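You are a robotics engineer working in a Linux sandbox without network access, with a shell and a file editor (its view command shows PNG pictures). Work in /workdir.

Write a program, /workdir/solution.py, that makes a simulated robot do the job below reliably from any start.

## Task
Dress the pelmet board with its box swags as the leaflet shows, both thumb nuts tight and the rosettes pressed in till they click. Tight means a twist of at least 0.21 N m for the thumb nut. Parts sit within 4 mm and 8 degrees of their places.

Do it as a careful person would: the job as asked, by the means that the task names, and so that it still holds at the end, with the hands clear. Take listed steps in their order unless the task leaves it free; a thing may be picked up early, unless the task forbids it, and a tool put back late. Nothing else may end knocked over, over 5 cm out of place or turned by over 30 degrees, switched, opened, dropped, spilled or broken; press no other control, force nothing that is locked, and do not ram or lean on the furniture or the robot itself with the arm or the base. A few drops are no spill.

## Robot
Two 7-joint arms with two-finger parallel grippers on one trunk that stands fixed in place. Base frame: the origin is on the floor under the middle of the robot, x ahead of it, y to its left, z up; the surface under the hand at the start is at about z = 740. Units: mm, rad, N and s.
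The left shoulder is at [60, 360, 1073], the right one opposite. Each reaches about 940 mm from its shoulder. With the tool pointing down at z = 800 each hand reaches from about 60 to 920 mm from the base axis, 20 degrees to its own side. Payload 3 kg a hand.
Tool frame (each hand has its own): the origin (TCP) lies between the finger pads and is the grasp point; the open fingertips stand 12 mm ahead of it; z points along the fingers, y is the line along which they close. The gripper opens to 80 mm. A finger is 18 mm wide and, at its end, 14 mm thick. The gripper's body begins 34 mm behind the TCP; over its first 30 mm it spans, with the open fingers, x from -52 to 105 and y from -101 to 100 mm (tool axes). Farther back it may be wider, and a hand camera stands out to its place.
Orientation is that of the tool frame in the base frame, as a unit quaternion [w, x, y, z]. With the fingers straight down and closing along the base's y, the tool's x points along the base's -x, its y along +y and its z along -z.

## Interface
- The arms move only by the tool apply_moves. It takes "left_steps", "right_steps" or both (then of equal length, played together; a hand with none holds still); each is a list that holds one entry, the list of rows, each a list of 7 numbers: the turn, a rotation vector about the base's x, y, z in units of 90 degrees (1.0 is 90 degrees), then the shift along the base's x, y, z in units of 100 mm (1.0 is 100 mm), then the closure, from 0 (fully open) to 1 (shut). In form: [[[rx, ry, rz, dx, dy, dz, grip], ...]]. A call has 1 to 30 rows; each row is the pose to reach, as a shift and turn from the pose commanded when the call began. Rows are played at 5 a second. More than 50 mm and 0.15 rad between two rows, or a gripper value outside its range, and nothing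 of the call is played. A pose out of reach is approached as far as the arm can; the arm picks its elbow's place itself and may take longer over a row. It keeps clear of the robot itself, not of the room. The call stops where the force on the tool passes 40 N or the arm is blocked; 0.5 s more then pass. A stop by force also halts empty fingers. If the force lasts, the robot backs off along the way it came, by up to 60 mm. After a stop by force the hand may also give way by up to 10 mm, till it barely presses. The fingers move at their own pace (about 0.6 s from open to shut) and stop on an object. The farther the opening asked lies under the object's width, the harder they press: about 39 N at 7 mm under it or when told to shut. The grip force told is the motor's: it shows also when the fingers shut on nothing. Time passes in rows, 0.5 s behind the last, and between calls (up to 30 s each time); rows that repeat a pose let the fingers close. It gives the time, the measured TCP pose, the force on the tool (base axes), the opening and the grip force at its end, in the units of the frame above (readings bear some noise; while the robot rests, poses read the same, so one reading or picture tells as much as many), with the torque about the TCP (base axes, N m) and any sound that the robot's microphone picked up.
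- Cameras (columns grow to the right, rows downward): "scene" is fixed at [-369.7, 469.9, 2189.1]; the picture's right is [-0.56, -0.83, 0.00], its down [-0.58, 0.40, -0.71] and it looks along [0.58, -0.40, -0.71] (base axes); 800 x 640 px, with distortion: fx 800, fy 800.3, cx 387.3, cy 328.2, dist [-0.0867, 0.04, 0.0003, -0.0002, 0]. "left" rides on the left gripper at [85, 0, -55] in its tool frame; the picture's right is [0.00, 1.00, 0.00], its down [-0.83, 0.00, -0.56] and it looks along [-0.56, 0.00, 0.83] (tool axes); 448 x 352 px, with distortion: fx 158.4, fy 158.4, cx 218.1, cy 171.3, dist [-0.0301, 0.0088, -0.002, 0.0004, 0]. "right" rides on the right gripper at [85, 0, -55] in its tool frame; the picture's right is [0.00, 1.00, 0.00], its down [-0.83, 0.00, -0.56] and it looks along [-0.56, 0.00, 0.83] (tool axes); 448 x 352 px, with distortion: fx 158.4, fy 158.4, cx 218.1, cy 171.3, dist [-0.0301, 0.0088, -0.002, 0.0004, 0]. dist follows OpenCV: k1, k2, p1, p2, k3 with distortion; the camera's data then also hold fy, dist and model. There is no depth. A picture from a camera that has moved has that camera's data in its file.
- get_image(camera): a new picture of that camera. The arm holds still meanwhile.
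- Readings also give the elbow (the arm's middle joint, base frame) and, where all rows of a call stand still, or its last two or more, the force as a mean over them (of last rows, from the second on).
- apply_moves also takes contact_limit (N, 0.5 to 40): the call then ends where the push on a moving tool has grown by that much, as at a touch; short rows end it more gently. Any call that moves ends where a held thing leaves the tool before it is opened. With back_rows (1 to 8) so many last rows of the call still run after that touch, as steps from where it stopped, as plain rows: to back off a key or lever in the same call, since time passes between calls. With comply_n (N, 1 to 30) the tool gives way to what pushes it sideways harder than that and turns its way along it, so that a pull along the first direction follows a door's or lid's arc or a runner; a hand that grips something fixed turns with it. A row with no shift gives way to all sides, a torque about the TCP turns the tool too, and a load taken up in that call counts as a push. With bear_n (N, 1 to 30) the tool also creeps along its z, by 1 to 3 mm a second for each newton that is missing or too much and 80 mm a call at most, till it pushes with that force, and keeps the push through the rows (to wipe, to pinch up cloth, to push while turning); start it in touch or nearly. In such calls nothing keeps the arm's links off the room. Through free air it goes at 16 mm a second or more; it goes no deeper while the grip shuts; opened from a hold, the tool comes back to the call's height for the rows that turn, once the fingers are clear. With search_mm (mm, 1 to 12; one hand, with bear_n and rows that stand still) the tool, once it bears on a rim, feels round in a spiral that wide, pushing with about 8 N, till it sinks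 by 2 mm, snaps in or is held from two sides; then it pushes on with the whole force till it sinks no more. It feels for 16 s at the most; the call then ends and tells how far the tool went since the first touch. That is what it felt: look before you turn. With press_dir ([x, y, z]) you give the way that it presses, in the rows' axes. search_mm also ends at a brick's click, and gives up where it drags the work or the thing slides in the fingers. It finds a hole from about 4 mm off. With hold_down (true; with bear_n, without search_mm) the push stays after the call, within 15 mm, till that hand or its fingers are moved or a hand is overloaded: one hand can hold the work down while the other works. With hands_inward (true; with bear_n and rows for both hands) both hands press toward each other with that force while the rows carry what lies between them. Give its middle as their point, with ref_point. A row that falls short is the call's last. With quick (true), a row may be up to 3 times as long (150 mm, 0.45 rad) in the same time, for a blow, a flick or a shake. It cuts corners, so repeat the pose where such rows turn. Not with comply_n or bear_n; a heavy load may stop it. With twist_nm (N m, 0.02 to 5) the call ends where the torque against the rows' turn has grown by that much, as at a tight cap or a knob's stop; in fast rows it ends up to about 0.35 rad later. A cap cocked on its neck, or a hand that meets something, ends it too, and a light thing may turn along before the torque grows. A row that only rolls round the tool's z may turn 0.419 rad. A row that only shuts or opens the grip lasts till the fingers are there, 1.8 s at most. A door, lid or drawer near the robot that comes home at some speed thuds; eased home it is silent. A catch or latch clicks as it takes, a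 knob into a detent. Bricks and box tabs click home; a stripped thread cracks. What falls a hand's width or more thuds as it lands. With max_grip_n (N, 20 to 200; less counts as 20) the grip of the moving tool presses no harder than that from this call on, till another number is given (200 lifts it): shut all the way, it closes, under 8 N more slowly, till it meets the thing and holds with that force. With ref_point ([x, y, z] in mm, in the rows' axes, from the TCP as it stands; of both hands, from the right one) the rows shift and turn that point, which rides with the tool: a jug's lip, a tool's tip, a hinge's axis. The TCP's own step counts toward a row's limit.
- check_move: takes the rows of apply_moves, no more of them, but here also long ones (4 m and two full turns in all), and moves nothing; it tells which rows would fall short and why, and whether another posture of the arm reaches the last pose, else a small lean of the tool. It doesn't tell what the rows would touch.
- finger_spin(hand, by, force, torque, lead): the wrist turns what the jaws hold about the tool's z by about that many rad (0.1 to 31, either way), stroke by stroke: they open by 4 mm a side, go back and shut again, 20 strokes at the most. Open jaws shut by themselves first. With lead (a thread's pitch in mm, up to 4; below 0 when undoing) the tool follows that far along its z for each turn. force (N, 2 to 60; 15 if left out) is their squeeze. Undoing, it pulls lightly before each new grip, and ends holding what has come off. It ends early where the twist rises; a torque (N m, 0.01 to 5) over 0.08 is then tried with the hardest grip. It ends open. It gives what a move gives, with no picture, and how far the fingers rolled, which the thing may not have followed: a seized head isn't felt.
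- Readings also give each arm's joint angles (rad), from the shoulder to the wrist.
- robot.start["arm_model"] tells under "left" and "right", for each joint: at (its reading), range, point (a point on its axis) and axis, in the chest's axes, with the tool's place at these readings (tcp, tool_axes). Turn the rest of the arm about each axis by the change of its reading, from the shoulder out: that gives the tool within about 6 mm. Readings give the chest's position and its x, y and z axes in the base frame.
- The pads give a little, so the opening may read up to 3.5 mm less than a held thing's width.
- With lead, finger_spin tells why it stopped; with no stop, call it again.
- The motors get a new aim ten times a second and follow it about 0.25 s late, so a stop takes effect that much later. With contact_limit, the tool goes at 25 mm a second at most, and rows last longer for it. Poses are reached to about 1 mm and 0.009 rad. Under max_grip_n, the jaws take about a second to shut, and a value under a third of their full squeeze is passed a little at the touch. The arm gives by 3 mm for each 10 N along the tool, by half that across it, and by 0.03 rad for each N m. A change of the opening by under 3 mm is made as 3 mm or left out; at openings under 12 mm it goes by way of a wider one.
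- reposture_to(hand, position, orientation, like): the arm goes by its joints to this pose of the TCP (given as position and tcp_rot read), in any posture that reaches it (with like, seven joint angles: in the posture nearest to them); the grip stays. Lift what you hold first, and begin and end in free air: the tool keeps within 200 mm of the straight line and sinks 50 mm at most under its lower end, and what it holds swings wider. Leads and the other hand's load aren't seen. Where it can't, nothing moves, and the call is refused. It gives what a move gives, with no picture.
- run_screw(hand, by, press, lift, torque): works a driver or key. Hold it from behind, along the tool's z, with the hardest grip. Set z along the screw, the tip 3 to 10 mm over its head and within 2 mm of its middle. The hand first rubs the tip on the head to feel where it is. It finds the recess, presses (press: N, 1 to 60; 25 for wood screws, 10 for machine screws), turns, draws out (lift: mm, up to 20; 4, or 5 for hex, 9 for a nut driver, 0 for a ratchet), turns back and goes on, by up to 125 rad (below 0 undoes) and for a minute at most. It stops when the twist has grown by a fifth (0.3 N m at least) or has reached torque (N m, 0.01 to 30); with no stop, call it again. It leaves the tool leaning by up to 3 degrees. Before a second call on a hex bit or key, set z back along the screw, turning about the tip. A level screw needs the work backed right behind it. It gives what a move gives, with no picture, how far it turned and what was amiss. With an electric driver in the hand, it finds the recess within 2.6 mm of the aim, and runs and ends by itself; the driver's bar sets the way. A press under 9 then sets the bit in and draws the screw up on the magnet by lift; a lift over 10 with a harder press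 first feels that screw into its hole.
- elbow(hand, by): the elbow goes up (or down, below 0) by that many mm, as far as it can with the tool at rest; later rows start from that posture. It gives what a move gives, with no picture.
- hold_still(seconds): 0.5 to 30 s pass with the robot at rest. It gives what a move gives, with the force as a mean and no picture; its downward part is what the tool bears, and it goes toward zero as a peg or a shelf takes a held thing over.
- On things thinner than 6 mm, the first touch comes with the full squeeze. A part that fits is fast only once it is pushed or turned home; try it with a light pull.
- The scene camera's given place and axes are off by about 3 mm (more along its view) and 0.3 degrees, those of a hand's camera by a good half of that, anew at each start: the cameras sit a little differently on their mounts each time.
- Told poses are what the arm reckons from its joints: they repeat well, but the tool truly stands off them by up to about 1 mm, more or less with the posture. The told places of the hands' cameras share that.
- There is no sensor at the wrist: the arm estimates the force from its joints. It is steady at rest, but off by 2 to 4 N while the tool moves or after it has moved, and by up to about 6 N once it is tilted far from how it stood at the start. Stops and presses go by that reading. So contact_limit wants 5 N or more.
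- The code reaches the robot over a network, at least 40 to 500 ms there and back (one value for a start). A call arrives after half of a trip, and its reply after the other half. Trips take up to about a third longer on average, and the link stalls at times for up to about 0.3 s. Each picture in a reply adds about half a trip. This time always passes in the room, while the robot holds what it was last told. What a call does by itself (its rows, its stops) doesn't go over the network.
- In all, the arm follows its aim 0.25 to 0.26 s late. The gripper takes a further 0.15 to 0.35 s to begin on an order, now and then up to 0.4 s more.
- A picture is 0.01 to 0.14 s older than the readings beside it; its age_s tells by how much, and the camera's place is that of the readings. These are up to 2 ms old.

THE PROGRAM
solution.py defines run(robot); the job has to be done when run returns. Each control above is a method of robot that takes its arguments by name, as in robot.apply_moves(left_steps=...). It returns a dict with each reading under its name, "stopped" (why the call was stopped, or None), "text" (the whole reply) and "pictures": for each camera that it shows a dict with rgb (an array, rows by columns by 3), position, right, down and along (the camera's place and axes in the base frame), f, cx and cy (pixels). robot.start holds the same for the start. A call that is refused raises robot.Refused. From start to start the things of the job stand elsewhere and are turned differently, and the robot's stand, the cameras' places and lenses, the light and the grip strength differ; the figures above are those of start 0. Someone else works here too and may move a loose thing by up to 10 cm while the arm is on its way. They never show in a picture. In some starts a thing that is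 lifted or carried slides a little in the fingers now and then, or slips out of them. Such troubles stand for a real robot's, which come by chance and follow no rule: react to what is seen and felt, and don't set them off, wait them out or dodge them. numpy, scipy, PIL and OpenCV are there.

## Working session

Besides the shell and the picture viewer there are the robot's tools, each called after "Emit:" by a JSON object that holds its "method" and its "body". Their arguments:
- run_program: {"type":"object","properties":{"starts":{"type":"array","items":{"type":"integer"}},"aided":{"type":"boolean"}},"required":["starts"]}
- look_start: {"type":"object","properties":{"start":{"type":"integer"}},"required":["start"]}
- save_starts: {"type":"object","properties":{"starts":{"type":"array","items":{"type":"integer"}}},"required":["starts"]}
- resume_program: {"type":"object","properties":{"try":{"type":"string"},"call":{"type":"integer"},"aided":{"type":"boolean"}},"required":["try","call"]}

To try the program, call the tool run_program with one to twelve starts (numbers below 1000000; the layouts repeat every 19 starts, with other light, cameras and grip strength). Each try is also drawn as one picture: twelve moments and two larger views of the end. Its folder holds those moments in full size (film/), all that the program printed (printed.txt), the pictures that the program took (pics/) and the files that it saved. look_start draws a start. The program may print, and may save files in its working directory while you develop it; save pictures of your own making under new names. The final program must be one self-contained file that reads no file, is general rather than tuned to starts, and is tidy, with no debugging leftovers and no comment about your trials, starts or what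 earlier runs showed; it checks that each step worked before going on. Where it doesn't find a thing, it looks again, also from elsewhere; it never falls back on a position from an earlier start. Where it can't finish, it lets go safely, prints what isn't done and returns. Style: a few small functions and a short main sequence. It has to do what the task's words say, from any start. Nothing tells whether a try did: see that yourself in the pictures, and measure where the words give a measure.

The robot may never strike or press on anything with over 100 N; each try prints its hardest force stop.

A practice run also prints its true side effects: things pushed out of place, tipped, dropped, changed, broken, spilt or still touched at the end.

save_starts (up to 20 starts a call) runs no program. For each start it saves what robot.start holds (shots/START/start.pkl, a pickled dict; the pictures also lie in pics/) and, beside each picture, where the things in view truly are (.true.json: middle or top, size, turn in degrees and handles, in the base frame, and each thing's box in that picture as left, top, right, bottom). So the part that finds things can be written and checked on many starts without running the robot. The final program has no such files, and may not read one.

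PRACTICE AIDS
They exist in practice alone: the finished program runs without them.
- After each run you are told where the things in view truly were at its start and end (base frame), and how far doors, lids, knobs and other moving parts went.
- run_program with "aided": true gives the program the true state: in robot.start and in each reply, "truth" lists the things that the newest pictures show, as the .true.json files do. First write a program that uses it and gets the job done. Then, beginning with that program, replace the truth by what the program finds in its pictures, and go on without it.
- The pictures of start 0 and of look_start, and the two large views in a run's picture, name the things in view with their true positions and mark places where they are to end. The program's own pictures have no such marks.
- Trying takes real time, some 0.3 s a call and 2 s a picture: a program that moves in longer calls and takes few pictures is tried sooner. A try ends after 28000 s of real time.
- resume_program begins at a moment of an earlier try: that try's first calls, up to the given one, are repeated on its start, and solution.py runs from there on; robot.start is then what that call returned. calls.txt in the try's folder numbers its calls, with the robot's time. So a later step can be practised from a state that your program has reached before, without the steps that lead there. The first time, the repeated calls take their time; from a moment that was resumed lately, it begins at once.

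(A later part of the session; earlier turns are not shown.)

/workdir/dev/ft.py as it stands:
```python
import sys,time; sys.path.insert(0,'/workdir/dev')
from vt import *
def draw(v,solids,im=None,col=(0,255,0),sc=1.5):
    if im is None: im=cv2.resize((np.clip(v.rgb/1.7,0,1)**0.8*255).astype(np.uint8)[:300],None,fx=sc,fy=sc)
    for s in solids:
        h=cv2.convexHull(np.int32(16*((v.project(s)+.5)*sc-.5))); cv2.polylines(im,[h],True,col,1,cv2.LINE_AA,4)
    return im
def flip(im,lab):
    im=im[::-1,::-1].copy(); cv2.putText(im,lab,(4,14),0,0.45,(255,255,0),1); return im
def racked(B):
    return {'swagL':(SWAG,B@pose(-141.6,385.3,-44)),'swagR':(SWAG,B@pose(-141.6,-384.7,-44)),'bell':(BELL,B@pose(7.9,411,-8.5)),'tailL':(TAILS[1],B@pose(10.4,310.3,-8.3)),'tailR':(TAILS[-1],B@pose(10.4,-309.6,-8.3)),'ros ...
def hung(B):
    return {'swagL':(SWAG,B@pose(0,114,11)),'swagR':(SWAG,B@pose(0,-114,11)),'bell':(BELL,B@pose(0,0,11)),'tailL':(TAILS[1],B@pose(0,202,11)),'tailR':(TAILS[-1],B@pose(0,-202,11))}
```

```bash
cd /workdir && cat src/p6.py
```

```text
# ---------------------------------------------------------------- the steps

FRONT_X = -125        # the strip is gripped with its holes this far before the pegs
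NUT_ROW_X = -195      # nuts that lie in its way wait this far before the pegs
THREAD_LEAD, THREAD_RUN = 1.25, 7.3
NUT_GRIP, NUT_WIDTH = pose(z=2.3) @ DOWN, 29
TIGHT = 0.4           # N m


def plate_grips(bench, kind):
    """Across the plate's depth, beside the stud that stands behind a swag; or leaning, for a long reach."""
    plate = kind.shape[0].points
    centre, (depth, length, _) = plate[:, 0].mean(), np.ptp(plate, axis=0)
    aside = 24 if kind is SWAG else 0
    grips = [Grip(arm, pose(centre, aside * arm.side, 5, yaw=-90 * arm.side) @ DOWN, depth) for arm in bench.arms]
    if kind is BELL:
        grips += bench.for_both(pose(centre + 4, 0, 6, yaw=180, pitch=-25) @ DOWN, length)
    return grips


def unrack(bench, kind, lookouts, seat):
    """Takes a swag, tail or bell off its rack and along the front of the board, no higher than it has to go."""
    part, = bench.find(kind, lookouts)
    grip = bench.choose(plate_grips(bench, kind), part, seat)
    part = home_in(grip.arm, kind, part, raised(grip.tool, 45))
    load, side = Load(kind, part, grip), np.sign(bench.local(part)[1])
    if kind is SWAG:
        route = [part @ pose(-6, 0, 25), part @ pose(-6, -190 * side, 25)]
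    elif kind is BELL:
        route = [part @ pose(-80, 0, 25), seat @ pose(-70, 0, 10)]
    else:
        route = [part @ pose(-42, 0, 25), part @ pose(-80, -20 * side, 25, yaw=-25 * side), seat @ pose(-70, 0, 10, yaw=-25 * side)]
    load.carry(raised(part, 22), *route)
    return load


def hang(bench, kind, y, lookouts):
    """Hangs a swag, tail or bell on the two pegs around y."""
    def locate(view):
        pegs = fit(view, peg_shape([peg for peg in PEG_YS if abs(peg - y) < 40]), bench.board, FIXED)
        return (pegs.pose if pegs.shares.max() > 0.6 else bench.board) @ pose(0, y, PLATE_SEAT)

    seat = bench.board @ pose(0, y, PLATE_SEAT)
    before = seat @ pose(-42, 0, 26)
    try:
        load = unrack(bench, kind, lookouts, seat)
        load.carry(before)
    except Lost:
        load = retrieve(bench, kind, plate_grips(bench, kind), before)
    seat = load.put_on(locate, engage=11, span=18)
    load.release()
    check_placed(load.arm, kind, seat)
    bench.placed.append((kind, seat))


def grip_nut(bench, nut, place, near):
    """Grips a nut with the hand turned clear of everything; in a corner leaning, beside a batten by the upper rim."""
    def room(nuts, tool, shallow):
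        way_down = [clearance(hand(80), raised(nuts @ tool @ pose(z=-WAY_IN), z), obstacles) for z in range(0, 240, 40)]
        return np.min([clearance(hand(NUT_WIDTH), nuts @ tool, obstacles) + 2 * shallow, *way_down], axis=0)

    arm, obstacles = bench.choose(bench.for_both(NUT_GRIP), nut, place).arm, bench.obstacles(near)[1:]
    for shallow, lean in product((False, True), (0, 12, 24)):
        tool = pose(z=6 * shallow + lean / 15 - 4.7, pitch=-lean) @ pose(z=7) @ DOWN
        nuts = bench.board @ pose(*bench.local(nut)) @ [pose(yaw=yaw) for yaw in sorted(range(-90, 91, 10), key=abs)]
        free = room(nuts, tool, shallow).clip(0, 8)
        if free.max() > 3:
            try:
                kind, nut = NUT, home_in(arm, NUT, nuts[free.argmax()], tool @ pose(z=-WAY_IN))
            except Lost:
                kind, nut = UPTURNED_NUT, home_in(arm, UPTURNED_NUT, nuts[free.argmax()], tool @ pose(z=-WAY_IN))
            if room(nut[None], tool, shallow) > 1.5:
                return Load(kind, nut, Grip(arm, tool, NUT_WIDTH), touch=shallow)
    raise Trouble('the thumb nut lies out of reach')


def clear_nuts(bench, strip):
    """Moves the nuts out of the way of the strip, and of the hand that draws and grips it."""
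    strip_y = bench.local(strip)[1]
    for _ in range(TRIES):
        nuts = bench.find(NUT, TABLE_LOOKOUTS, 2)
        blocking = [nut for nut in nuts if bench.local(nut)[0] < bench.local(strip)[0]
                    and (bench.local(nut)[0] > NUT_ROW_X + 12 or abs(bench.local(nut)[1] - strip_y) < 100)]
        if not blocking:
            return
        nut, y = blocking[0], bench.local(blocking[0])[1]
        near = [(STRIP, strip)] + [(NUT, other) for other in nuts if other is not nut]
        if abs(y) > 150 and not bench.placed:
            near += [(SWAG, swag) for swag in bench.find(SWAG, rack_lookouts(np.sign(y)))]
        places = [bench.board @ pose(NUT_ROW_X, strip_y + 125 * side, NUT.rest) for side in SIDES]
        place = min(places, key=lambda T: distance(T, nut) + 1000 * any(distance(T, other) < 60 for _, other in near))
        load = grip_nut(bench, nut, place, near)
        load.carry(raised(load.origin, 22), raised(place, 22))
        load.set_down(place)
    raise Trouble('the nuts stay in the way of the strip')


def draw_forward(bench, strip):
    """Hooks the open fingers behind the strip and draws it along its battens."""
    arm, hook, _ = bench.choose(bench.for_both(pose(13, 0, 9.4, pitch=-35) @ DOWN), strip)
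    if bench.placed and clearance(hand(80), (strip @ pose(9, 0, 12) @ hook)[None], bodies(bench.placed)) < 2:
        raise Lost('the strip lies under the drapes')
    arm.open()
    strip = home_in(arm, STRIP, strip, pose(-50, 0, 65) @ DOWN)
    arm.move(strip @ pose(-25, 0, 20) @ hook, stride=20)
    arm.creep(strip @ pose(3, 0, 12) @ hook)
    arm.creep(strip @ pose(9) @ hook)
    end = bench.board @ pose(FRONT_X, bench.local(strip)[1], STRIP.rest)
    try:
        arm.move(end @ pose(5) @ hook, stride=4, contact_limit=20)
    finally:
        arm.move(arm.tool @ inv(hook) @ pose(3, 0, 20) @ hook, stride=10)
        arm.move(end @ pose(5, 0, 50) @ DOWN)


def free_strip(bench):
    """Brings the strip so far from the board that the hand can grip it under the hung parts."""
    for _ in range(TRIES):
        strip, = bench.find(STRIP, TABLE_LOOKOUTS)
        clear_nuts(bench, strip)
        if bench.local(strip)[0] < FRONT_X + 3 and abs(heading(inv(bench.board) @ strip)) < 2.5:
            return strip
        draw_forward(bench, strip)
    raise Trouble('the strip does not come forward')


def strip_grip(bench):
    """Across the strip, off its middle so that the hand passes beside the bell."""
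    grips = [Grip(arm, pose(-13, 60 * arm.side, 3.4, yaw=-90 * arm.side) @ DOWN, 52) for arm in bench.arms]
    return bench.choose(grips, bench.board @ pose(STUD_X, 0, STRIP_SEAT))


def survey(bench):
    """Finds the board, and measures it as the hand that will lay the strip on its studs sees it."""
    bench.find_board()
    arm, tool, _ = strip_grip(bench)
    arm.travel(bench.board @ pose(-10, 0, 70) @ tool)
    pegs = fit(arm.look(), peg_shape(PEG_YS), bench.board, FIXED[:5] + (0.5,))
    if np.sum(pegs.shares > 0.7) < 4:
        raise Trouble('the pegs are not to be seen')
    bench.board = pegs.pose


def lay_strip(bench):
    """Threads the strip onto both studs, aiming a little to either side after a miss, and lets it down."""
    seat = bench.board @ pose(STUD_X, 0, STRIP_SEAT)
    aims, before = (seat @ pose(y=y) for y in (0, -1, 1, 0)), seat @ pose(-20, 0, 42)
    try:
        strip, grip = free_strip(bench), strip_grip(bench)
        strip = home_in(grip.arm, STRIP, strip, pose(-12, 0, 40) @ grip.tool)
        load = Load(STRIP, strip, grip)
        load.carry(raised(strip, 22), strip @ pose(-8, 0, 35), seat @ pose(-160, 0, 42), before)
    except Lost:
        load = retrieve(bench, STRIP, [strip_grip(bench)], before)
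    load.put_on(lambda view: next(aims), engage=26, span=STUD_Y)
    load.arm.sink(load.height_over(seat, 0) + 1, force=11)
    load.release()
    check_placed(load.arm, STRIP, seat)
    bench.placed.append((STRIP, seat))


def see_strip(bench, view):
    """The pose of the strip on its studs."""
    strip = fit(view, strip_shape(stud=13.5), bench.board @ pose(STUD_X, 0, STRIP_SEAT), FIXED[:5] + (0.3,))
    if strip.shares[0] < 0.4:
        raise Trouble('the strip is not to be seen on the board')
    return strip.pose


def topple_nut(bench):
    """Pushes a nut that stands on its rim over onto its hub."""
    nut, = bench.find(STANDING_NUT, TABLE_LOOKOUTS)
    start, end = stroke = np.array([bench.board @ pose(*bench.local(nut @ pose(x, 0, 17))) @ DOWN for x in (-28, 8)])
    if clearance(hand(0), stroke, bench.obstacles()).min() < 0:
        raise Trouble('the thumb nut stands out of reach')
    arm = bench.choose(bench.for_both(DOWN), nut).arm
    arm.travel(raised(start, 30))
    arm.open(0)
    arm.creep(start)
    arm.creep(end)


def loose_nuts(bench):
    """The nuts on the table, or else on top of the strip, or else one that had to be laid flat."""
    with suppress(Lost):
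        return bench.find(NUT, [*TABLE_LOOKOUTS, *rack_lookouts(1, -1)], 2 - bench.count(NUT))
    for side in SIDES:
        view = bench.look_out(-20, side * STUD_Y)
        fits = search(view, NUT.shape, raised(bench.board, STRIP_SEAT + NUT_SEAT), (-30, 60), (-240, 240), [0])
        if nuts := [nut.pose for nut in fits if is_a(NUT, view, nut) and all(distance(nut.pose, T) > 20 for _, T in bench.placed)]:
            return nuts
    topple_nut(bench)
    return bench.find(NUT, TABLE_LOOKOUTS)


def turn_over(bench, load):
    """Passes an upturned nut to the other hand, which takes it from the other face and crosswise."""
    load.kind, load.held = NUT, load.held @ pose(z=-15, pitch=180, yaw=90)
    load.grip = load.grip._replace(tool=inv(load.held))
    return hand_over(load, Grip(bench.other(load.arm), NUT_GRIP, NUT_WIDTH), bench.placed)


def take_nut(bench, place):
    """Brings a nut to a place over the board, by way of the bare table. There it mends an awkward grip."""
    for _ in range(TRIES):
        nut, *others = sorted(loose_nuts(bench), key=lambda T: bench.local(T)[0])
        load = grip_nut(bench, nut, place, [(NUT, other) for other in others])
        _, y, z = bench.local(nut)
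        bare = bench.board @ pose(-150, y.clip(-60, 60), NUT.rest)
        first, aloft = load.origin @ load.grip.tool @ pose(z=-WAY_IN) @ inv(load.grip.tool), z > 0 or abs(y) > 200
        foot = at_height(first, place[2, 3]) if aloft else raised(bare, 30)
        load.carry(first, foot)
        if load.kind is UPTURNED_NUT:
            load.carry(at_height(foot, SWING_Z))
            load = turn_over(bench, load)
            load.swing(at_height(bare, SWING_Z))
        elif aloft or np.allclose(load.grip.tool, NUT_GRIP):
            load.carry(at_height(foot, place[2, 3]), place)
            return load
        load.set_down(bare)
    raise Trouble('the thumb nut cannot be gripped squarely')


def set_nut(bench, side):
    """Slips a nut over the plain end of a stud."""
    start = pose(0, side * STUD_Y, NUT_SEAT + THREAD_RUN)
    load = take_nut(bench, bench.board @ pose(STUD_X, 0, STRIP_SEAT + 28) @ start)
    seat = load.put_on(lambda view: see_strip(bench, view) @ start, engage=6)
    load.release()
    check_placed(load.arm, NUT, seat)
    bench.placed.append((NUT, raised(seat, -THREAD_RUN)))


def tighten(bench, side):
    """Spins the nut down its stud, stroke by stroke, till the wrist feels it tight."""
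    seat = bench.board @ pose(STUD_X, side * STUD_Y, STRIP_SEAT + NUT_SEAT)
    arm = bench.choose(bench.for_both(NUT_GRIP), seat).arm
    arm.open(46)
    arm.travel(raised(seat @ NUT_GRIP, 50))
    view = arm.look()
    nut = max((fit(view, NUT.shape, raised(seat, height), SEATED) for height in (0, THREAD_RUN)),
              key=lambda found: found.shares.mean())
    if not is_a(NUT, view, nut):
        raise Trouble('the thumb nut is not on its stud')
    axis = bench.board @ pose(*bench.local(nut.pose)) @ NUT_GRIP
    arm.creep(axis)
    for _ in range(6):
        stopped = arm.call('finger_spin', hand=arm.name, by=31, lead=THREAD_LEAD, torque=TIGHT, force=15)
        arm.closure = 1 - arm.opening / 80
        if stopped:
            break
        arm.move(at_height(axis, arm.tool[2, 3]))
    check_placed(arm, NUT, seat)
    if 'torque' not in str(stopped):
        raise Trouble('the thumb nut does not get tight')


def set_rosette(bench, side):
    """Takes a rosette by its arm and sets its peg into a square hole of the strip."""
    socket = pose(SOCKET_X, side * SOCKET_Y, ROSETTE_SEAT)
    seat = bench.board @ pose(STUD_X, 0, STRIP_SEAT) @ socket
    before = seat @ pose(-10, -30 * side, 40)
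    grips = [grip for lean in (0, -6) for grip in bench.for_both(pose(1.8, 0, -2.8, pitch=lean) @ pose(z=12) @ DOWN, 12.2)]
    try:
        part = max(bench.find(ROSETTE, rack_lookouts(-1, 1), 2 - bench.count(ROSETTE)), key=lambda T: distance(T, bench.board))
        grip = bench.choose(grips, part, seat)
        load = Load(ROSETTE, home_in(grip.arm, ROSETTE, part, raised(grip.tool, 50)), grip, touch=True)
        front = at_height(part @ pose(-110, -110 * np.sign(bench.local(part)[1])), before[2, 3])
        load.carry(raised(part, 22), raised(part, 80), front, before @ pose(-90), before)
    except Lost:
        load = retrieve(bench, ROSETTE, bench.for_both(pose(-27, 0, 1) @ DOWN, 12.2), before)
    bench.sounds.clear()
    seat = load.put_on(lambda view: see_strip(bench, view) @ socket, engage=10)
    load.release()
    check_placed(load.arm, ROSETTE, seat)
    bench.placed.append((ROSETTE, seat))


def press_rosette(bench, side):
    """Presses on the rosette's arm with the shut fingertips, ever harder, till it clicks."""
    if bench.clicked():
        return
    seat = bench.board @ pose(STUD_X + SOCKET_X, side * SOCKET_Y, STRIP_SEAT + ROSETTE_SEAT)
    arm, tips, _ = bench.choose(bench.for_both(pose(z=12) @ DOWN), seat)
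    arm.travel(raised(seat @ tips, 30))
    arm.open(0)
    arm.creep(raised(seat @ tips, 7))
    arm.sink(10, force=5)
    for force in (12, 18, 27):
        if not bench.clicked():
            arm.bear(force)
    check_placed(arm, ROSETTE, seat)
    if not bench.clicked():
        raise Trouble('the rosette does not click in')


def attempt(step, bench, *arguments):
    """Does a step. Where that goes wrong, it puts down what is held and begins anew."""
    for tries_left in reversed(range(TRIES + 2)):
        try:
            return step(bench, *arguments)
        except Trouble as trouble:
            print(f'{trouble}; {tries_left} more tries')
            for arm in bench.arms:
                if arm.load:
                    with suppress(Trouble):
                        arm.load.put_back(bench.board)
            if not tries_left:
                raise


STEPS = [('finding the board', survey),
         ('drawing the strip forward', free_strip),
         ('the left swag', hang, SWAG, SWAG_Y, rack_lookouts(1)),
         ('the right swag', hang, SWAG, -SWAG_Y, rack_lookouts(-1)),
         ('the bell', hang, BELL, 0, rack_lookouts(1, -1)),
         ('the left tail', hang, TAILS[1], TAIL_Y, rack_lookouts(1)),
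         ('the right tail', hang, TAILS[-1], -TAIL_Y, rack_lookouts(-1)),
         ('the cover strip', lay_strip),
         ('the right thumb nut', set_nut, -1),
         ('tightening it', tighten, -1),
         ('the left thumb nut', set_nut, 1),
         ('tightening it', tighten, 1),
         ('the left rosette', set_rosette, 1),
         ('pressing it in', press_rosette, 1),
         ('the right rosette', set_rosette, -1),
         ('pressing it in', press_rosette, -1)]


def run(robot):
    bench = Bench(robot)
    for number, (_, step, *arguments) in enumerate(STEPS):
        try:
            attempt(step, bench, *arguments)
        except (Trouble, robot.Refused) as trouble:
            print(f'Gave up: {trouble}. Not done:', ', '.join(name for name, *_ in STEPS[number:]))
            break
    for arm in bench.arms:
        with suppress(Trouble, robot.Refused):
            arm.park()
```

```bash
cd /workdir && cat dev/log.py dev/drop.py dev/res.py dev/x29.py dev/x30.py dev/rl.sh dev/f.sh dev/x24.py dev/x26.py
```

```text
# ================= development logging (not part of the final program) =================
import pickle, sys
np.set_printoptions(suppress=True, precision=2, linewidth=200)
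_LOG = open('log.txt', 'w', buffering=1)
_print = print
def _log(*a): _print(*a, file=_LOG)
_S = {'n': 0, 'bench': None, 'calls': 0, 'truth': {}}
def _six(T): return np.r_[T[:3, 3], Rotation.from_matrix(T[:3, :3]).as_rotvec(degrees=True)]
def _loc(T):
    b = _S['bench']
    return _six(T if b is None or b.board is None else inv(b.board) @ T)
_call, _view, _fit, _attempt, _binit, _search = Arm.call, Arm.view, fit, attempt, Bench.__init__, search
def _Bench(self, robot):
    _binit(self, robot); _S['bench'] = self; _truth(self.arms[0], robot.start)
Bench.__init__ = _Bench
def call(self, control, **a):
    try: r = _call(self, control, **a); _S['calls'] += 1
    except self.robot.Refused as e: _log('!! refused', control, e); raise
    l = self.reply; who = sys._getframe(2).f_code.co_name
    q = l[self.name + '_joint angles']
    if q[3] > 3.0 or control == 'reposture_to' and sys._getframe(2).f_code.co_name == 'travel': _log(f"      q c{_S['calls']} {who}", np.array(q), _loc(self.tool)[:3])
    if r or l.get('heard') or control == 'finger_spin' or who in ('sink', 'open', 'bear'):
        _log(f"  c{_S['calls']} t{l['clock']:.0f} {self.name[0]} {who}/{control[:6]}", _loc(self.tool @ DOWN), 'F', l[self.name + '_force'], 'o', self.opening, l.get('heard') or '', (r or '').replace('the force on the tool changed by as much as was asked', 'touch').replace('stopped in ', '').split(';')[0][:110], l.get('fingers rolled') or '')
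    return r
def _truth(self, l):
    for t in l.get('truth', []):
        old = _S['truth'].setdefault(t['name'], [])
        c = np.r_[t['centre'], t['yaw'], t['tilt']]
        if not any(norm(o[:3] - c[:3]) < 1.5 and abs(o[4] - c[4]) < 1.5 for o in old):
            old.append(c)
            if _S['calls'] > 1: _log('      TRUTH', t['name'], c, 'tool', self.tool[:3, 3])
Arm.call = call
def look(self):
    l = self.robot.get_image(camera=self.name); _S['calls'] += 1
    self.picture = l['pictures'][self.name]; old = self.tool
    self.tool = camera_pose(self.picture) @ self.mount
    if distance(old, self.tool) > 1.2: _log('      drift', _six(inv(old) @ self.tool))
    self.truth = l.get('truth'); _truth(self, l)
    return self.view()
Arm.look = look
def view(self):
    v = _view(self); _S['n'] += 1; v.n = _S['n']
    pickle.dump(dict(pic=self.picture, tool=self.tool, err=self.eye_error(), hand=self.name, opening=self.opening, board=_S['bench'].board, truth=getattr(self, 'truth', None)), open(f'v{v.n:03d}.pkl', 'wb'))
    return v
Arm.view = view
def fit(view, shape, guess, slack):
    f = _fit(view, shape, guess, slack); who = sys._getframe(1).f_code.co_name
    if who == '<listcomp>': who = 'measure'
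    if who == '<genexpr>': who = 'view' if shape is OPEN_PADS else 'onstud'
    if slack is FIRM: who = 'firm'
    if who not in ('search', 'view', 'is_a', 'firm'):
        _log(f"  c{_S['calls']} v{view.n} {who}", 'at', _loc(f.pose) if who not in ('measure', 'firm') else '', 'moved', _six(inv(guess) @ f.pose), f.shares)
        _S.setdefault('fits', []).append((view.n, who, [tuple(o) for o in shape], guess, slack, f.pose)); pickle.dump(_S['fits'], open('fits.pkl', 'wb'))
    return f
def search(view, shape, *a, **k):
    r = _search(view, shape, *a, **k)
    if sys._getframe(2).f_code.co_name != '<listcomp>': _log(f"  c{_S['calls']} v{view.n} search", ' | '.join(f'{_loc(f.pose)[[0, 1, 5]].round(1)} {f.shares.round(1)}' for f in r[:3]))
    return r
def attempt(step, bench, *a):
    _log('==', step.__name__, [getattr(x, 'name', x) for x in a[:2]], 'call', _S['calls'])
    r = _attempt(step, bench, *a)
    if step is survey: _log('   board', _six(bench.board), 'eye', [arm.eye_error() for arm in bench.arms])
    return r
def print(*a): _log('!!', *a); _print(f"c{_S['calls']}", *a)
_measure = Load.measure
def measure(self, view):
    _S.setdefault('held', []).append((view.n, self.kind.name, self.arm.name, self.held.copy(), self.arm.opening)); pickle.dump(_S['held'], open('held.pkl', 'wb'))
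    return _measure(self, view)
Load.measure = measure
import time
_find_fallen, _plan, _recheck, _match, _sight = find_fallen, plan, recheck, match, sight
def _desc(kind, T):
    L = inv(_S['bench'].board) @ T
    return f"centre {carry(L, middle(kind))[0].round(0)} up {L[2, :3].round(2)}"
def _true(kind, T):
    c = carry(T, middle(kind))[0]; ts = [t for arm in _S['bench'].arms for t in getattr(arm, 'truth', None) or [] if kind.name in t['name']]
    if not ts: return ''
    t = min(ts, key=lambda t: norm(t['centre'] - c))
    return f"TRUE {carry(inv(_S['bench'].board), t['centre'])[0].round(0)} tilt {t['tilt']} vs {np.degrees(np.arccos(T[2, 2])):.0f}"
def sight(view, kind, parts):
    _S['parts'] = [(k.name, k.body, T) for k, T in parts]; return _sight(view, kind, parts)
def match(sights, kind, poses, *a, **k):
    t = time.process_time(); T, q = _match(sights, kind, poses, *a, **k)
    _log(f"  c{_S['calls']} match v{[v.n for v, _ in sights]} q {q:.2f}", _desc(kind, T), _true(kind, T), ('moved %s' % _six(inv(poses[0]) @ T).round(1)) if len(poses) < 9 else '', f'{time.process_time() - t:.0f}s')
    _S.setdefault('matches', []).append(([v.n for v, _ in sights], kind.name, kind.body, None, T, poses[0], [np.int8(c[0] * 100) for _, c in sights], _S.get('parts'), [v.in_front for v, _ in sights])); pickle.dump(_S['matches'], open('matches.pkl', 'wb'))
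    return T, q
def recheck(kind, part, sights, plane):
    T = _recheck(kind, part, sights, plane)
    _log(f"  c{_S['calls']} match v{[v.n for v, _ in sights]} RE", _desc(kind, T), _true(kind, T), 'moved %s' % _six(inv(part) @ T).round(0))
    _S.setdefault('matches', []).append(([v.n for v, _ in sights], kind.name, kind.body, None, T, part, [np.int8(c[0] * 100) for _, c in sights], _S.get('parts'), [v.in_front for v, _ in sights])); pickle.dump(_S['matches'], open('matches.pkl', 'wb'))
    return T
def plan(bench, kind, part, goals, obstacles):
    t = time.process_time()
    _S.setdefault('plans', []).append((kind.name, kind.body, part, [(g.arm.name, g.tool, g.width) for g in goals], obstacles, bench.board, {k: bench.arms[0].robot.start[k] for k in bench.arms[0].robot.start if k != 'truth'})); pickle.dump(_S['plans'], open('plans.pkl', 'wb'))
    chain, route = _plan(bench, kind, part, goals, obstacles)
    _log('   PLAN', [(g.arm.name[0], g.tool[:3, 3].round(0).tolist(), g.tool[:3, 2].round(1).tolist(), round(g.width)) for g in chain], 'down', (part @ chain[0].tool)[:3, 2].round(2), 'out', (_S['bench'].local(route[1]) - _S['bench'].local(part)).round(0), f'{time.process_time() - t:.0f}s')
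    return chain, route

_move0 = Arm.move
def _audit(self, goal, stride=40, **options):
    b = _S['bench']
    if b.board is not None and min(goal[2, 3], self.tool[2, 3]) < SAFE_Z + 20 and stride > 5 and 'contact_limit' not in options:
        sh, tu = gap(self.tool, goal); n = int(norm(sh) / 12) + 2; Ts = np.tile(self.tool, (n, 1, 1))
        for k, a in enumerate(np.linspace(0, 1, n)): Ts[k, :3, 3] += a * sh; Ts[k, :3, :3] = Rotation.from_rotvec(a * tu, degrees=True).as_matrix() @ self.tool[:3, :3]
        c = clearance(PALM, Ts, b.obstacles())
        if c.min() < 5: _log(f"   TIGHT c{_S['calls']} {sys._getframe(1).f_code.co_name}/{sys._getframe(2).f_code.co_name} {c.min():.0f} at", _loc(Ts[c.argmin()])[:3].round(0))
    return _move0(self, goal, stride, **options)
Arm.move = _audit


# ================= drop injector (experiments only) =================
import zlib
_D = {'plan': {}, 'rng': None}
_LEN = {'swag': 380, 'bell': 530, 'tail': 250, 'cover strip': 370, 'thumb nut': 520, 'rosette': 480}
_move = Arm.move
def _drop_move(self, goal, stride=40, **options):
    load = self.load
    if load is None or sys._getframe(1).f_code.co_name != 'carry' or sys._getframe(2).f_code.co_name in ('retrieve', 'clear_nuts'): return _move(self, goal, stride, **options)
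    if not hasattr(load, 'left'):
        load.left = _D['rng'].uniform(*_D.get('range', (0.12, 1))) * _LEN[load.kind.name] if _D['plan'].pop(load.kind.name, 0) else 1e9
    d = distance(self.tool, goal)
    if d < load.left: load.left -= d; return _move(self, goal, stride, **options)
    shift, turn = gap(self.tool, goal); rows = int(max(d / 35, norm(turn) / 7)) + 1
    whole = np.r_[turn / 90, shift / 100]; at = int(load.left / d * rows); loose = 1 - min(load.grip.width + 14, 80) / 80
    path = [(whole * min(r, at + 2, rows) / rows).tolist() + [loose if r > at else 1.0] for r in range(1, at + 5)]
    self.call('apply_moves', **{self.name + '_steps': [path]})
    self.call('hold_still', seconds=1.5)
    _log('   DROP', load.kind.name, 'near', _loc(self.tool @ load.held)[:3].round(0), 'call', _S['calls'])
    self.closure = loose; self.open(0)
    raise Trouble('the held thing left the tool')
Arm.move = _drop_move
def _seed(robot): _D['rng'] = np.random.default_rng(zlib.crc32(np.asarray(robot.start['pictures']['right']['position']).tobytes()))
def _run(robot, steps, names):
    _seed(robot); bench = Bench(robot)
    for number in steps:
        _, step, *a = STEPS[number]
        name = a[0].name if step is hang else {lay_strip: 'cover strip', set_nut: 'thumb nut', set_rosette: 'rosette'}.get(step)
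        _D['plan'] = {name: 1} if name in names else {}; _D['kind'] = None
        if step in (tighten, press_rosette) and _D.get('failed') == number - 1: continue
        try: attempt(step, bench, *a)
        except (Trouble, Enough) as t:
            _print('GAVE UP', number, t); _D['kind'] = None; _D['failed'] = number
            if number < 8: break
    else: _print('ALL DONE')
_retrieve = retrieve
class Enough(Exception): pass
def retrieve(bench, kind, *a):
    _D['n'] = _D.get('n', 0) + 1 if _D.get('kind') is kind else 1
    _D['kind'] = kind
    if _D['n'] > 2: raise Enough('enough')
    return _retrieve(bench, kind, *a)

# ================= resume harness (experiments only) =================
def _resume(robot, run, hung=3):
    import glob
    d = glob.glob(f'/workdir/runs/{run}')[0]
    old = pickle.load(open(f'/workdir/shots/0/start.pkl', 'rb'))
    s = robot.start
    if 'arm_model' not in s: s['arm_model'] = old['arm_model']; _print('old arm model')
    s['pictures'] = {h: robot.get_image(camera=h)['pictures'][h] for h in ('left', 'right')}
    bench = Bench(robot); vs = [pickle.load(open(f, 'rb')) for f in sorted(glob.glob(d + '/v*.pkl'))[:45]]
    B = bench.board = vs[-1]['board']
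    for arm in bench.arms:
        arm.eye_errors = [[v['err'] for v in vs if v['hand'] == arm.name][-1]] * 3; arm.closure = 1 - arm.opening / 80
    bench.placed = [(k, B @ pose(0, y, PLATE_SEAT)) for k, y in ((SWAG, SWAG_Y), (SWAG, -SWAG_Y), (BELL, 0), (TAILS[1], TAIL_Y), (TAILS[-1], -TAIL_Y))][:hung]
    if hung > 5: bench.placed.append((STRIP, B @ pose(STUD_X, 0, STRIP_SEAT)))
    bench.placed += [(NUT, B @ pose(STUD_X, s * STUD_Y, STRIP_SEAT + NUT_SEAT)) for s in (-1, 1)][:max(hung - 6, 0)]
    if hung > 8: bench.placed.append((ROSETTE, B @ pose(STUD_X + SOCKET_X, SOCKET_Y, STRIP_SEAT + ROSETTE_SEAT)))
    for k, x, y in ((SWAG, -141.6, 385), (SWAG, -141.6, -385), (TAILS[1], 10.4, 310), (TAILS[1], 10.4, -310), (BELL, 7.9, 411), (ROSETTE, 49.5, -404), (ROSETTE, 49.5, -476)):
        bench.racks += [carry(B @ pose(x, y, k.rest), solid) for solid in k.rack]
    return bench
def _where(bench, arm, name):
    arm.look()
    _print([(carry(inv(bench.board), t['centre'])[0].round(0).tolist(), t['yaw'], t['tilt']) for t in arm.truth if name in t['name']], 'tool', _loc(arm.tool)[:3].round(0), arm.reply[arm.name + '_force'])

# ================= repeated drops of one part (experiments only) =================
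def _again(bench, number, drops, seed, span=(0.05, 1)):
    _, step, *a = STEPS[number]; rng = _D['rng'] = np.random.default_rng(seed); st = {'left': drops, 'route': None}
    put_on = Load.put_on
    def patched(load, *b, **k):
        if st['route'] is None: st['route'] = [T for T in load.route if bench.local(T)[2] > -175][1:]
        else:
            view = load.arm.look(); before = load.held
            try: load.measure(view)
            except Trouble as t: _log('!! MEASURE', t); raise
            _log('   HELD', _true(load.kind, load.arm.tool @ load.held), 'est', carry(inv(bench.board) @ load.arm.tool @ load.held, middle(load.kind))[0].round(0))
        if st['left'] == 0: return put_on(load, *b, **k)
        st['left'] -= 1; route = st['route']; legs = np.array([distance(p, q) for p, q in zip(route, route[1:])])
        at = rng.uniform(*span) * legs.sum(); first = np.searchsorted(legs.cumsum(), at)
        load.left = 1e9; load.carry(*route[first:][::-1]); load.left = at - legs[:first].sum(); load.carry(*route[first + 1:])
    Load.put_on = patched
    try:
        fails = 0
        while fails < 3:
            try: _D['n'] = 0; step(bench, *a); _print('PLACED after', drops - st['left'], 'drops'); return True
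            except Trouble as t:
                fails = 0 if 'left the tool' in str(t) else fails + 1 + ('out of reach' in str(t)) * 0.6
                print(t)
                for arm in bench.arms:
                    if arm.load:
                        with suppress(Trouble): arm.load.put_back(bench.board)
        _print('LOST after', drops - st['left'], 'drops')
    finally: Load.put_on = put_on

def run(robot):
    bench = _resume(robot, '057_start213', 8)
    if _again(bench, 12, 4, 1): attempt(press_rosette, bench, 1); _again(bench, 14, 3, 2) and attempt(press_rosette, bench, -1)
#!/bin/sh
# recovery lines of a run
for d in /workdir/runs/$1*; do echo "--- $(basename $d)"; grep -E "DROP|match|PLAN|!!|row [0-9]" $d/log.txt | grep -v "sink/" | sed -E 's/match v\[[0-9, ]*, ([0-9]+)\]/m v\1/; s/ +/ /g; s/\.0([],])/\1/g; s/\[ /[/g; s/\. / /g' | cut -c1-${2:-170}; done
#!/bin/sh
sed -E 's/ +/ /g; s/\.0([],])/\1/g; s/\[ /[/g; s/\. / /g; s/match v\[[0-9, ]*, ([0-9]+)\]/m v\1/; s/stopped in row//; s/the force on the tool (passed its limit|changed by as much as was asked)/FORCE/; s/\(the readings.*stop\)//' | cut -c1-${1:-170}

def run(robot): _run(robot, range(7), ('bell', 'tail'))

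def run(robot): _D['range'] = 0.4, 1; _run(robot, (0, 1, 2, 3, 4, 5, 6, 7, 8, 9, 10, 12, 13, 14, 15), ('thumb nut', 'rosette'))
```

Emit:
{"method": "resume_program", "body": {"try": "057_start213", "call": 287, "aided": true}}

```text
start 213: the program ran to its end; ended at 1251 s after 142 calls; force stops 0; side effects: none; picture: runs/060_start213/film.png
truly, at the start (base frame, mm): sample swag middle [587.0, 235.0, 815.0], turned -90.0 degrees; sample swag middle [587.0, -535.0, 815.0], turned -90.0 degrees; pleated tail middle [733.0, 160.0, 832.0], turned -90.0 degrees; pleated tail middle [733.0, -460.0, 832.0], turned -90.0 degrees; fabric bell middle [732.0, 260.0, 858.0], turned -90.0 degrees; cover strip middle [667.0, -142.0, 756.0], turned -99.0 degrees; thumb nut middle [555.0, -64.0, 747.0], turned -104.0 degrees; gold rosette middle [760.0, -554.0, 814.0], turned -90.0 degrees; thumb nut middle [551.0, -140.0, 747.0], turned -95.0 degrees; gold rosette middle [760.0, -626.0, 814.0], turned -90.0 degrees
truly, at the end (base frame, mm): sample swag middle [727.0, -36.0, 870.0], turned -90.0 degrees; sample swag middle [726.0, -264.0, 870.0], turned -90.0 degrees; pleated tail middle [723.0, 52.0, 852.0], turned -90.0 degrees; pleated tail middle [723.0, -353.0, 852.0], turned -90.0 degrees; fabric bell middle [722.0, -150.0, 878.0], turned -90.0 degrees; cover strip middle [751.0, -150.0, 943.0], turned -90.0 degrees; thumb nut middle [764.0, -40.0, 956.0], turned -126.0 degrees; gold rosette middle [673.0, 85.0, 754.0], turned 26.0 degrees; thumb nut middle [764.0, -260.0, 956.0], turned -112.0 degrees; gold rosette middle [677.0, -174.0, 757.0], turned 49.0 degrees
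c22 the held thing left the tool
c62 the held thing left the tool
c102 the rosette lies out of reach
c140 the rosette lies out of reach
LOST after 2 drops
```

```bash
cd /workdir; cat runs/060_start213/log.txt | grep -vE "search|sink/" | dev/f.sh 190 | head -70
```

```text
 c1 t921 r open/apply_ [27.98 109.17 83.57 -0.03 -0.23 -12.38] F [0.1, 0.4, -1.6] o 80.0 
 c7 v2 home_in at [49.5 -476.2 -102.01 -0 0 0.05] moved [1.55 0.55 0.32 -0 0 0.56] [0.79 0.54 0.91]
 c8 t936 r open/apply_ [49.18 -476.65 -42.38 -0.14 -5.85 -0.21] F [2, 0.1, 0.5] o 30.7 
 c11 t942 r open/apply_ [50.28 -476.68 -91.28 -0.14 -5.85 -0.21] F [1.9, 0.7, 2.2] o 8.1 
 c20 t962 r carry/apply_ [-80.81 -63.09 77.07 -0.03 -5.85 -0.44] F [0.4, 0.5, 0] o 26.1 thud 
 DROP rosette near [-82 -63 66.] call 21
 c22 t966 r open/apply_ [-81.01 -63.09 77.07 -0.03 -5.96 0.02] F [0.1, 0.7, 0.1] o 0.0 
!! the held thing left the tool
 c23 t967 r open/apply_ [-81.01 -63.09 77.07 -0.03 -5.96 0.02] F [0.1, 0.8, 0.1] o 20.9 
 c24 t969 r open/apply_ [-81.01 -63.09 77.07 -0.03 -5.96 0.02] F [0.1, 0.7, 0] o 80.0 
 TRUTH gold rosette [677 -174 757 49 134.] tool [675.28 -549.84 1074.12]
 c29 t977 l open/apply_ [-337.65 709.01 257.8 -0.15 -0.35 -0.32] F [-1.4, 1.9, 1.7] o 80.0 
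 c47 v9 home_in at [49.18 -404.52 -101.89 -0 0 -0.04] moved [0.56 -0.12 0.46 -0 0 -0.49] [0.79 0.68 0.91]
 c48 t1018 r open/apply_ [49.51 -404.55 -43.02 0.32 -6.19 0.25] F [1.1, 0.1, 2.2] o 30.4 
 c51 t1025 r open/apply_ [49.31 -404.48 -91.32 -0.03 -6.07 -0.09] F [2.3, -0.1, 0] o 8.1 
 TIGHT c52 _drop_move/carry -5 at [49 -404 -70.]
 TRUTH gold rosette [705 22 982 -90 1.] tool [729.67 21.82 1001.12]
 c57 v10 measure at moved [0.51 0.04 0.01 -0.02 0.27 -0.02] [0.76 0.59 0.77]
 HELD TRUE [-32 172 57.] tilt 1 vs 0 est [-30 172 57.]
 c60 t1039 r carry/apply_ [-6.87 171.59 77.13 0.2 -6.07 0.25] F [0.7, 0.2, 0] o 26.1 thud 
 DROP rosette near [-7 172 66.] call 61
 c62 t1042 r open/apply_ [-6.97 171.59 77.03 0.2 -6.07 0.25] F [0.8, 0.2, 0.1] o 0.0 
!! the held thing left the tool
 c63 t1044 r open/apply_ [-6.97 171.59 77.03 0.2 -6.07 0.25] F [0.8, 0.2, 0.1] o 20.9 
 c64 t1045 r open/apply_ [-6.97 171.59 77.03 0.2 -6.07 0.25] F [0.8, 0.1, 0.1] o 80.0 
 TRUTH gold rosette [673 85 754 26 76.] tool [675.24 -549.67 1074.21]
 c91 m v20 q 0.46 centre [-61 -25 -170.] up [-0.24 0.79 -0.56] TRUE [-59 -24 -168.] tilt 134 vs 124 10s
 c102 m v23 q 0.64 centre [-65 238 -171.] up [-0.29 -0.95 -0.13] TRUE [-64 235 -171.] tilt 76 vs 98 14s
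!! the rosette lies out of reach
 c129 m v33 q 0.44 centre [-61 -27 -169.] up [-0.2 0.71 -0.67] TRUE [-59 -24 -168.] tilt 134 vs 132 11s
 c140 m v36 q 0.63 centre [-66 237 -169.] up [-0.26 -0.7 -0.66] TRUE [-64 235 -171.] tilt 76 vs 131 15s
!! the rosette lies out of reach
```

View /workdir/runs/060_start213/film.png

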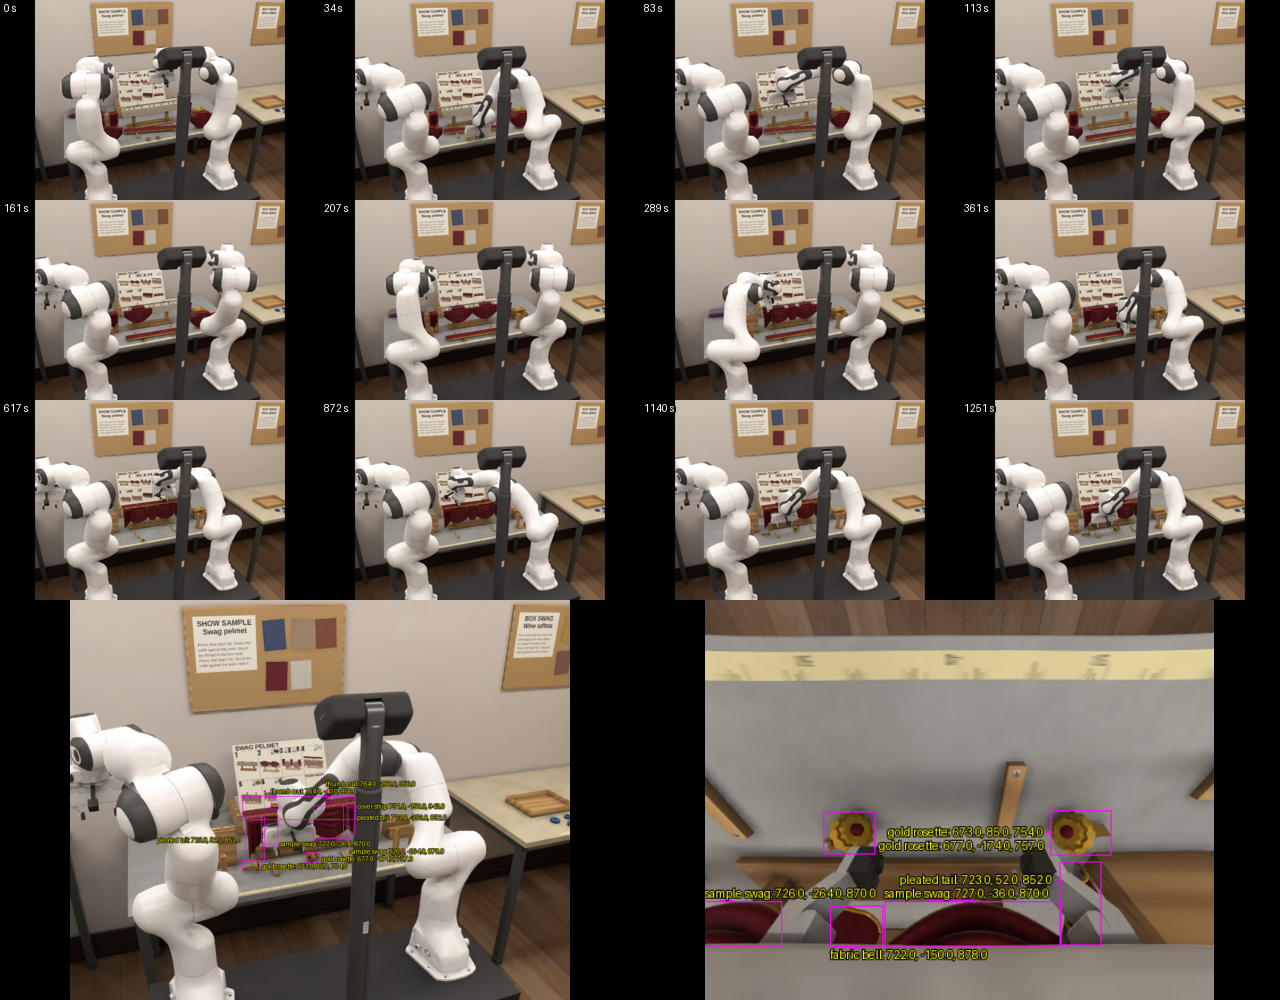

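```bash
cd /workdir; cat dev/pt.py; cat dev/t12.py | head -50; ls runs/*/plans.pkl | wc -l; grep -c "out of reach" runs/*/log.txt | grep -v ":0"
```

```text
import sys,time,os; sys.path.insert(0,'/workdir/dev')
from ft import *
exec(''.join(open(f'/workdir/src/{n}.py').read() for n in ('p3','p4','p5','p6')))
class FakeRobot:
    def __init__(s,start): s.start=start
def kind_of(name,body):
    for k in (SWAG,BELL,TAILS[1],TAILS[-1],STRIP,NUT,ROSETTE):
        if k.name==name and k.body[0].shape==body[0].shape and np.allclose(k.body[0],body[0],atol=8): return k
def plans_of(r):
    out=[]
    for name,body,part,goals,obstacles,board,start in pickle.load(open(rundir(r)+'/plans.pkl','rb')):
        b=Bench(FakeRobot(start)); b.board=board; arms={a.name:a for a in b.arms}
        out.append((b,kind_of(name,body),part,[Grip(arms[n],t,w) for n,t,w in goals],obstacles))
    return out
def wire(solids,board,cols,name='a',span=(-260,120,-250,250),sc=1.6):
    ims=[]
    x0,x1,y0,y1=span
    for proj,size in ((lambda p:np.c_[y1-p[:,1],x1-p[:,0]],(y1-y0,x1-x0)),(lambda p:np.c_[p[:,0]-x0,180-p[:,2]],(x1-x0,380))):
        im=np.full((int(size[1]*sc),int(size[0]*sc),3),255,np.uint8)
        for ss,c in zip(solids,cols):
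            for s in ss:
                h=cv2.convexHull(np.int32(16*sc*proj(carry(inv(board),s)))); cv2.polylines(im,[h],True,c,1,cv2.LINE_AA,4)
        ims.append(im)
    return ims
from pt import *
START=plans_of('047_start1')[0][0].arms[0].robot.start
b=Bench(FakeRobot(START)); B=b.board=pose(736.9,-150.3,924.6)
R=racked(B); H=hung(B); b.racks=[carry(P,s) for k,P in R.values() for s in k.rack]+[carry(B@pose(46.5,y,-102.3),s) for y in (-404,-476) for s in ROSETTE.rack]
b.placed=list(H.values())+[(STRIP,B@pose(STUD_X,0,STRIP_SEAT))]+[(NUT,B@pose(STUD_X,s*110,37.3)) for s in SIDES]
def check(name,kind,tool,route):
    out=[]
    for a,c in zip(route,route[1:]):
        Ts=np.array([pose(*(c-a)[:3,3]*s)@a for s in np.linspace(0,1,30)])
        out.append('%.0f/%.0f'%(clearance(PALM,Ts@tool,b.obstacles()).min(),clearance(kind.body,Ts,b.obstacles()).min()))
    print(name,out)
for side,y in ((1,-404),(1,-476),(-1,-404),(-1,-476)):
  for lean in (0,-6):
    part=B@pose(46.5,y,-102.3); seat=B@pose(STUD_X+SOCKET_X,side*SOCKET_Y,STRIP_SEAT+4); before=seat@pose(-10,-30*side,40)
    check(f'ros {side} {y} {lean}',ROSETTE,pose(1.8,0,-2.8,pitch=lean)@pose(z=12)@DOWN,[raised(part,22),raised(part,80),at_height(part@pose(-110,110),before[2,3]),before@pose(-90),before])
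g=Grip(b.arms[0],inv(inv(NUT_GRIP)@pose(z=-15,pitch=180,yaw=90)),29); t=Grip(b.arms[1],NUT_GRIP,29)
for G,T in ((g,t),(g._replace(arm=b.arms[1]),t._replace(arm=b.arms[0]))):
    m=meeting(G,T); print(None if m is None else [(m@x.tool)[:3].round(1).tolist() for x in (G,T)], clearance(hand(29),T.tool[None],[carry(G.tool,s) for s in fingers(29)+PALM]))
print(len(any_grips(ROSETTE)[0]),np.unique(any_grips(ROSETTE)[1]))
44
runs/046_start0/log.txt:5
runs/046_start1/log.txt:5
runs/047_start0/log.txt:1
runs/047_start1/log.txt:3
runs/047_start2/log.txt:2
runs/048_start0/log.txt:1
runs/048_start3/log.txt:3
runs/048_start6/log.txt:2
runs/051_start5/log.txt:3
runs/051_start8/log.txt:3
runs/051_start9/log.txt:3
runs/052_start1/log.txt:4
runs/052_start12/log.txt:2
runs/052_start3/log.txt:4
runs/052_start4/log.txt:3
runs/052_start6/log.txt:3
runs/053_start1/log.txt:6
runs/053_start17/log.txt:2
runs/053_start3/log.txt:5
runs/053_start4/log.txt:7
runs/054_start12/log.txt:2
runs/054_start15/log.txt:2
runs/054_start17/log.txt:3
runs/054_start3/log.txt:1
runs/055_start1/log.txt:8
runs/055_start12/log.txt:2
runs/055_start3/log.txt:7
runs/055_start6/log.txt:2
runs/055_start8/log.txt:7
runs/055_start9/log.txt:1
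runs/057_start222/log.txt:1
runs/058_start216/log.txt:6
runs/058_start221/log.txt:5
runs/060_start213/log.txt:2
```

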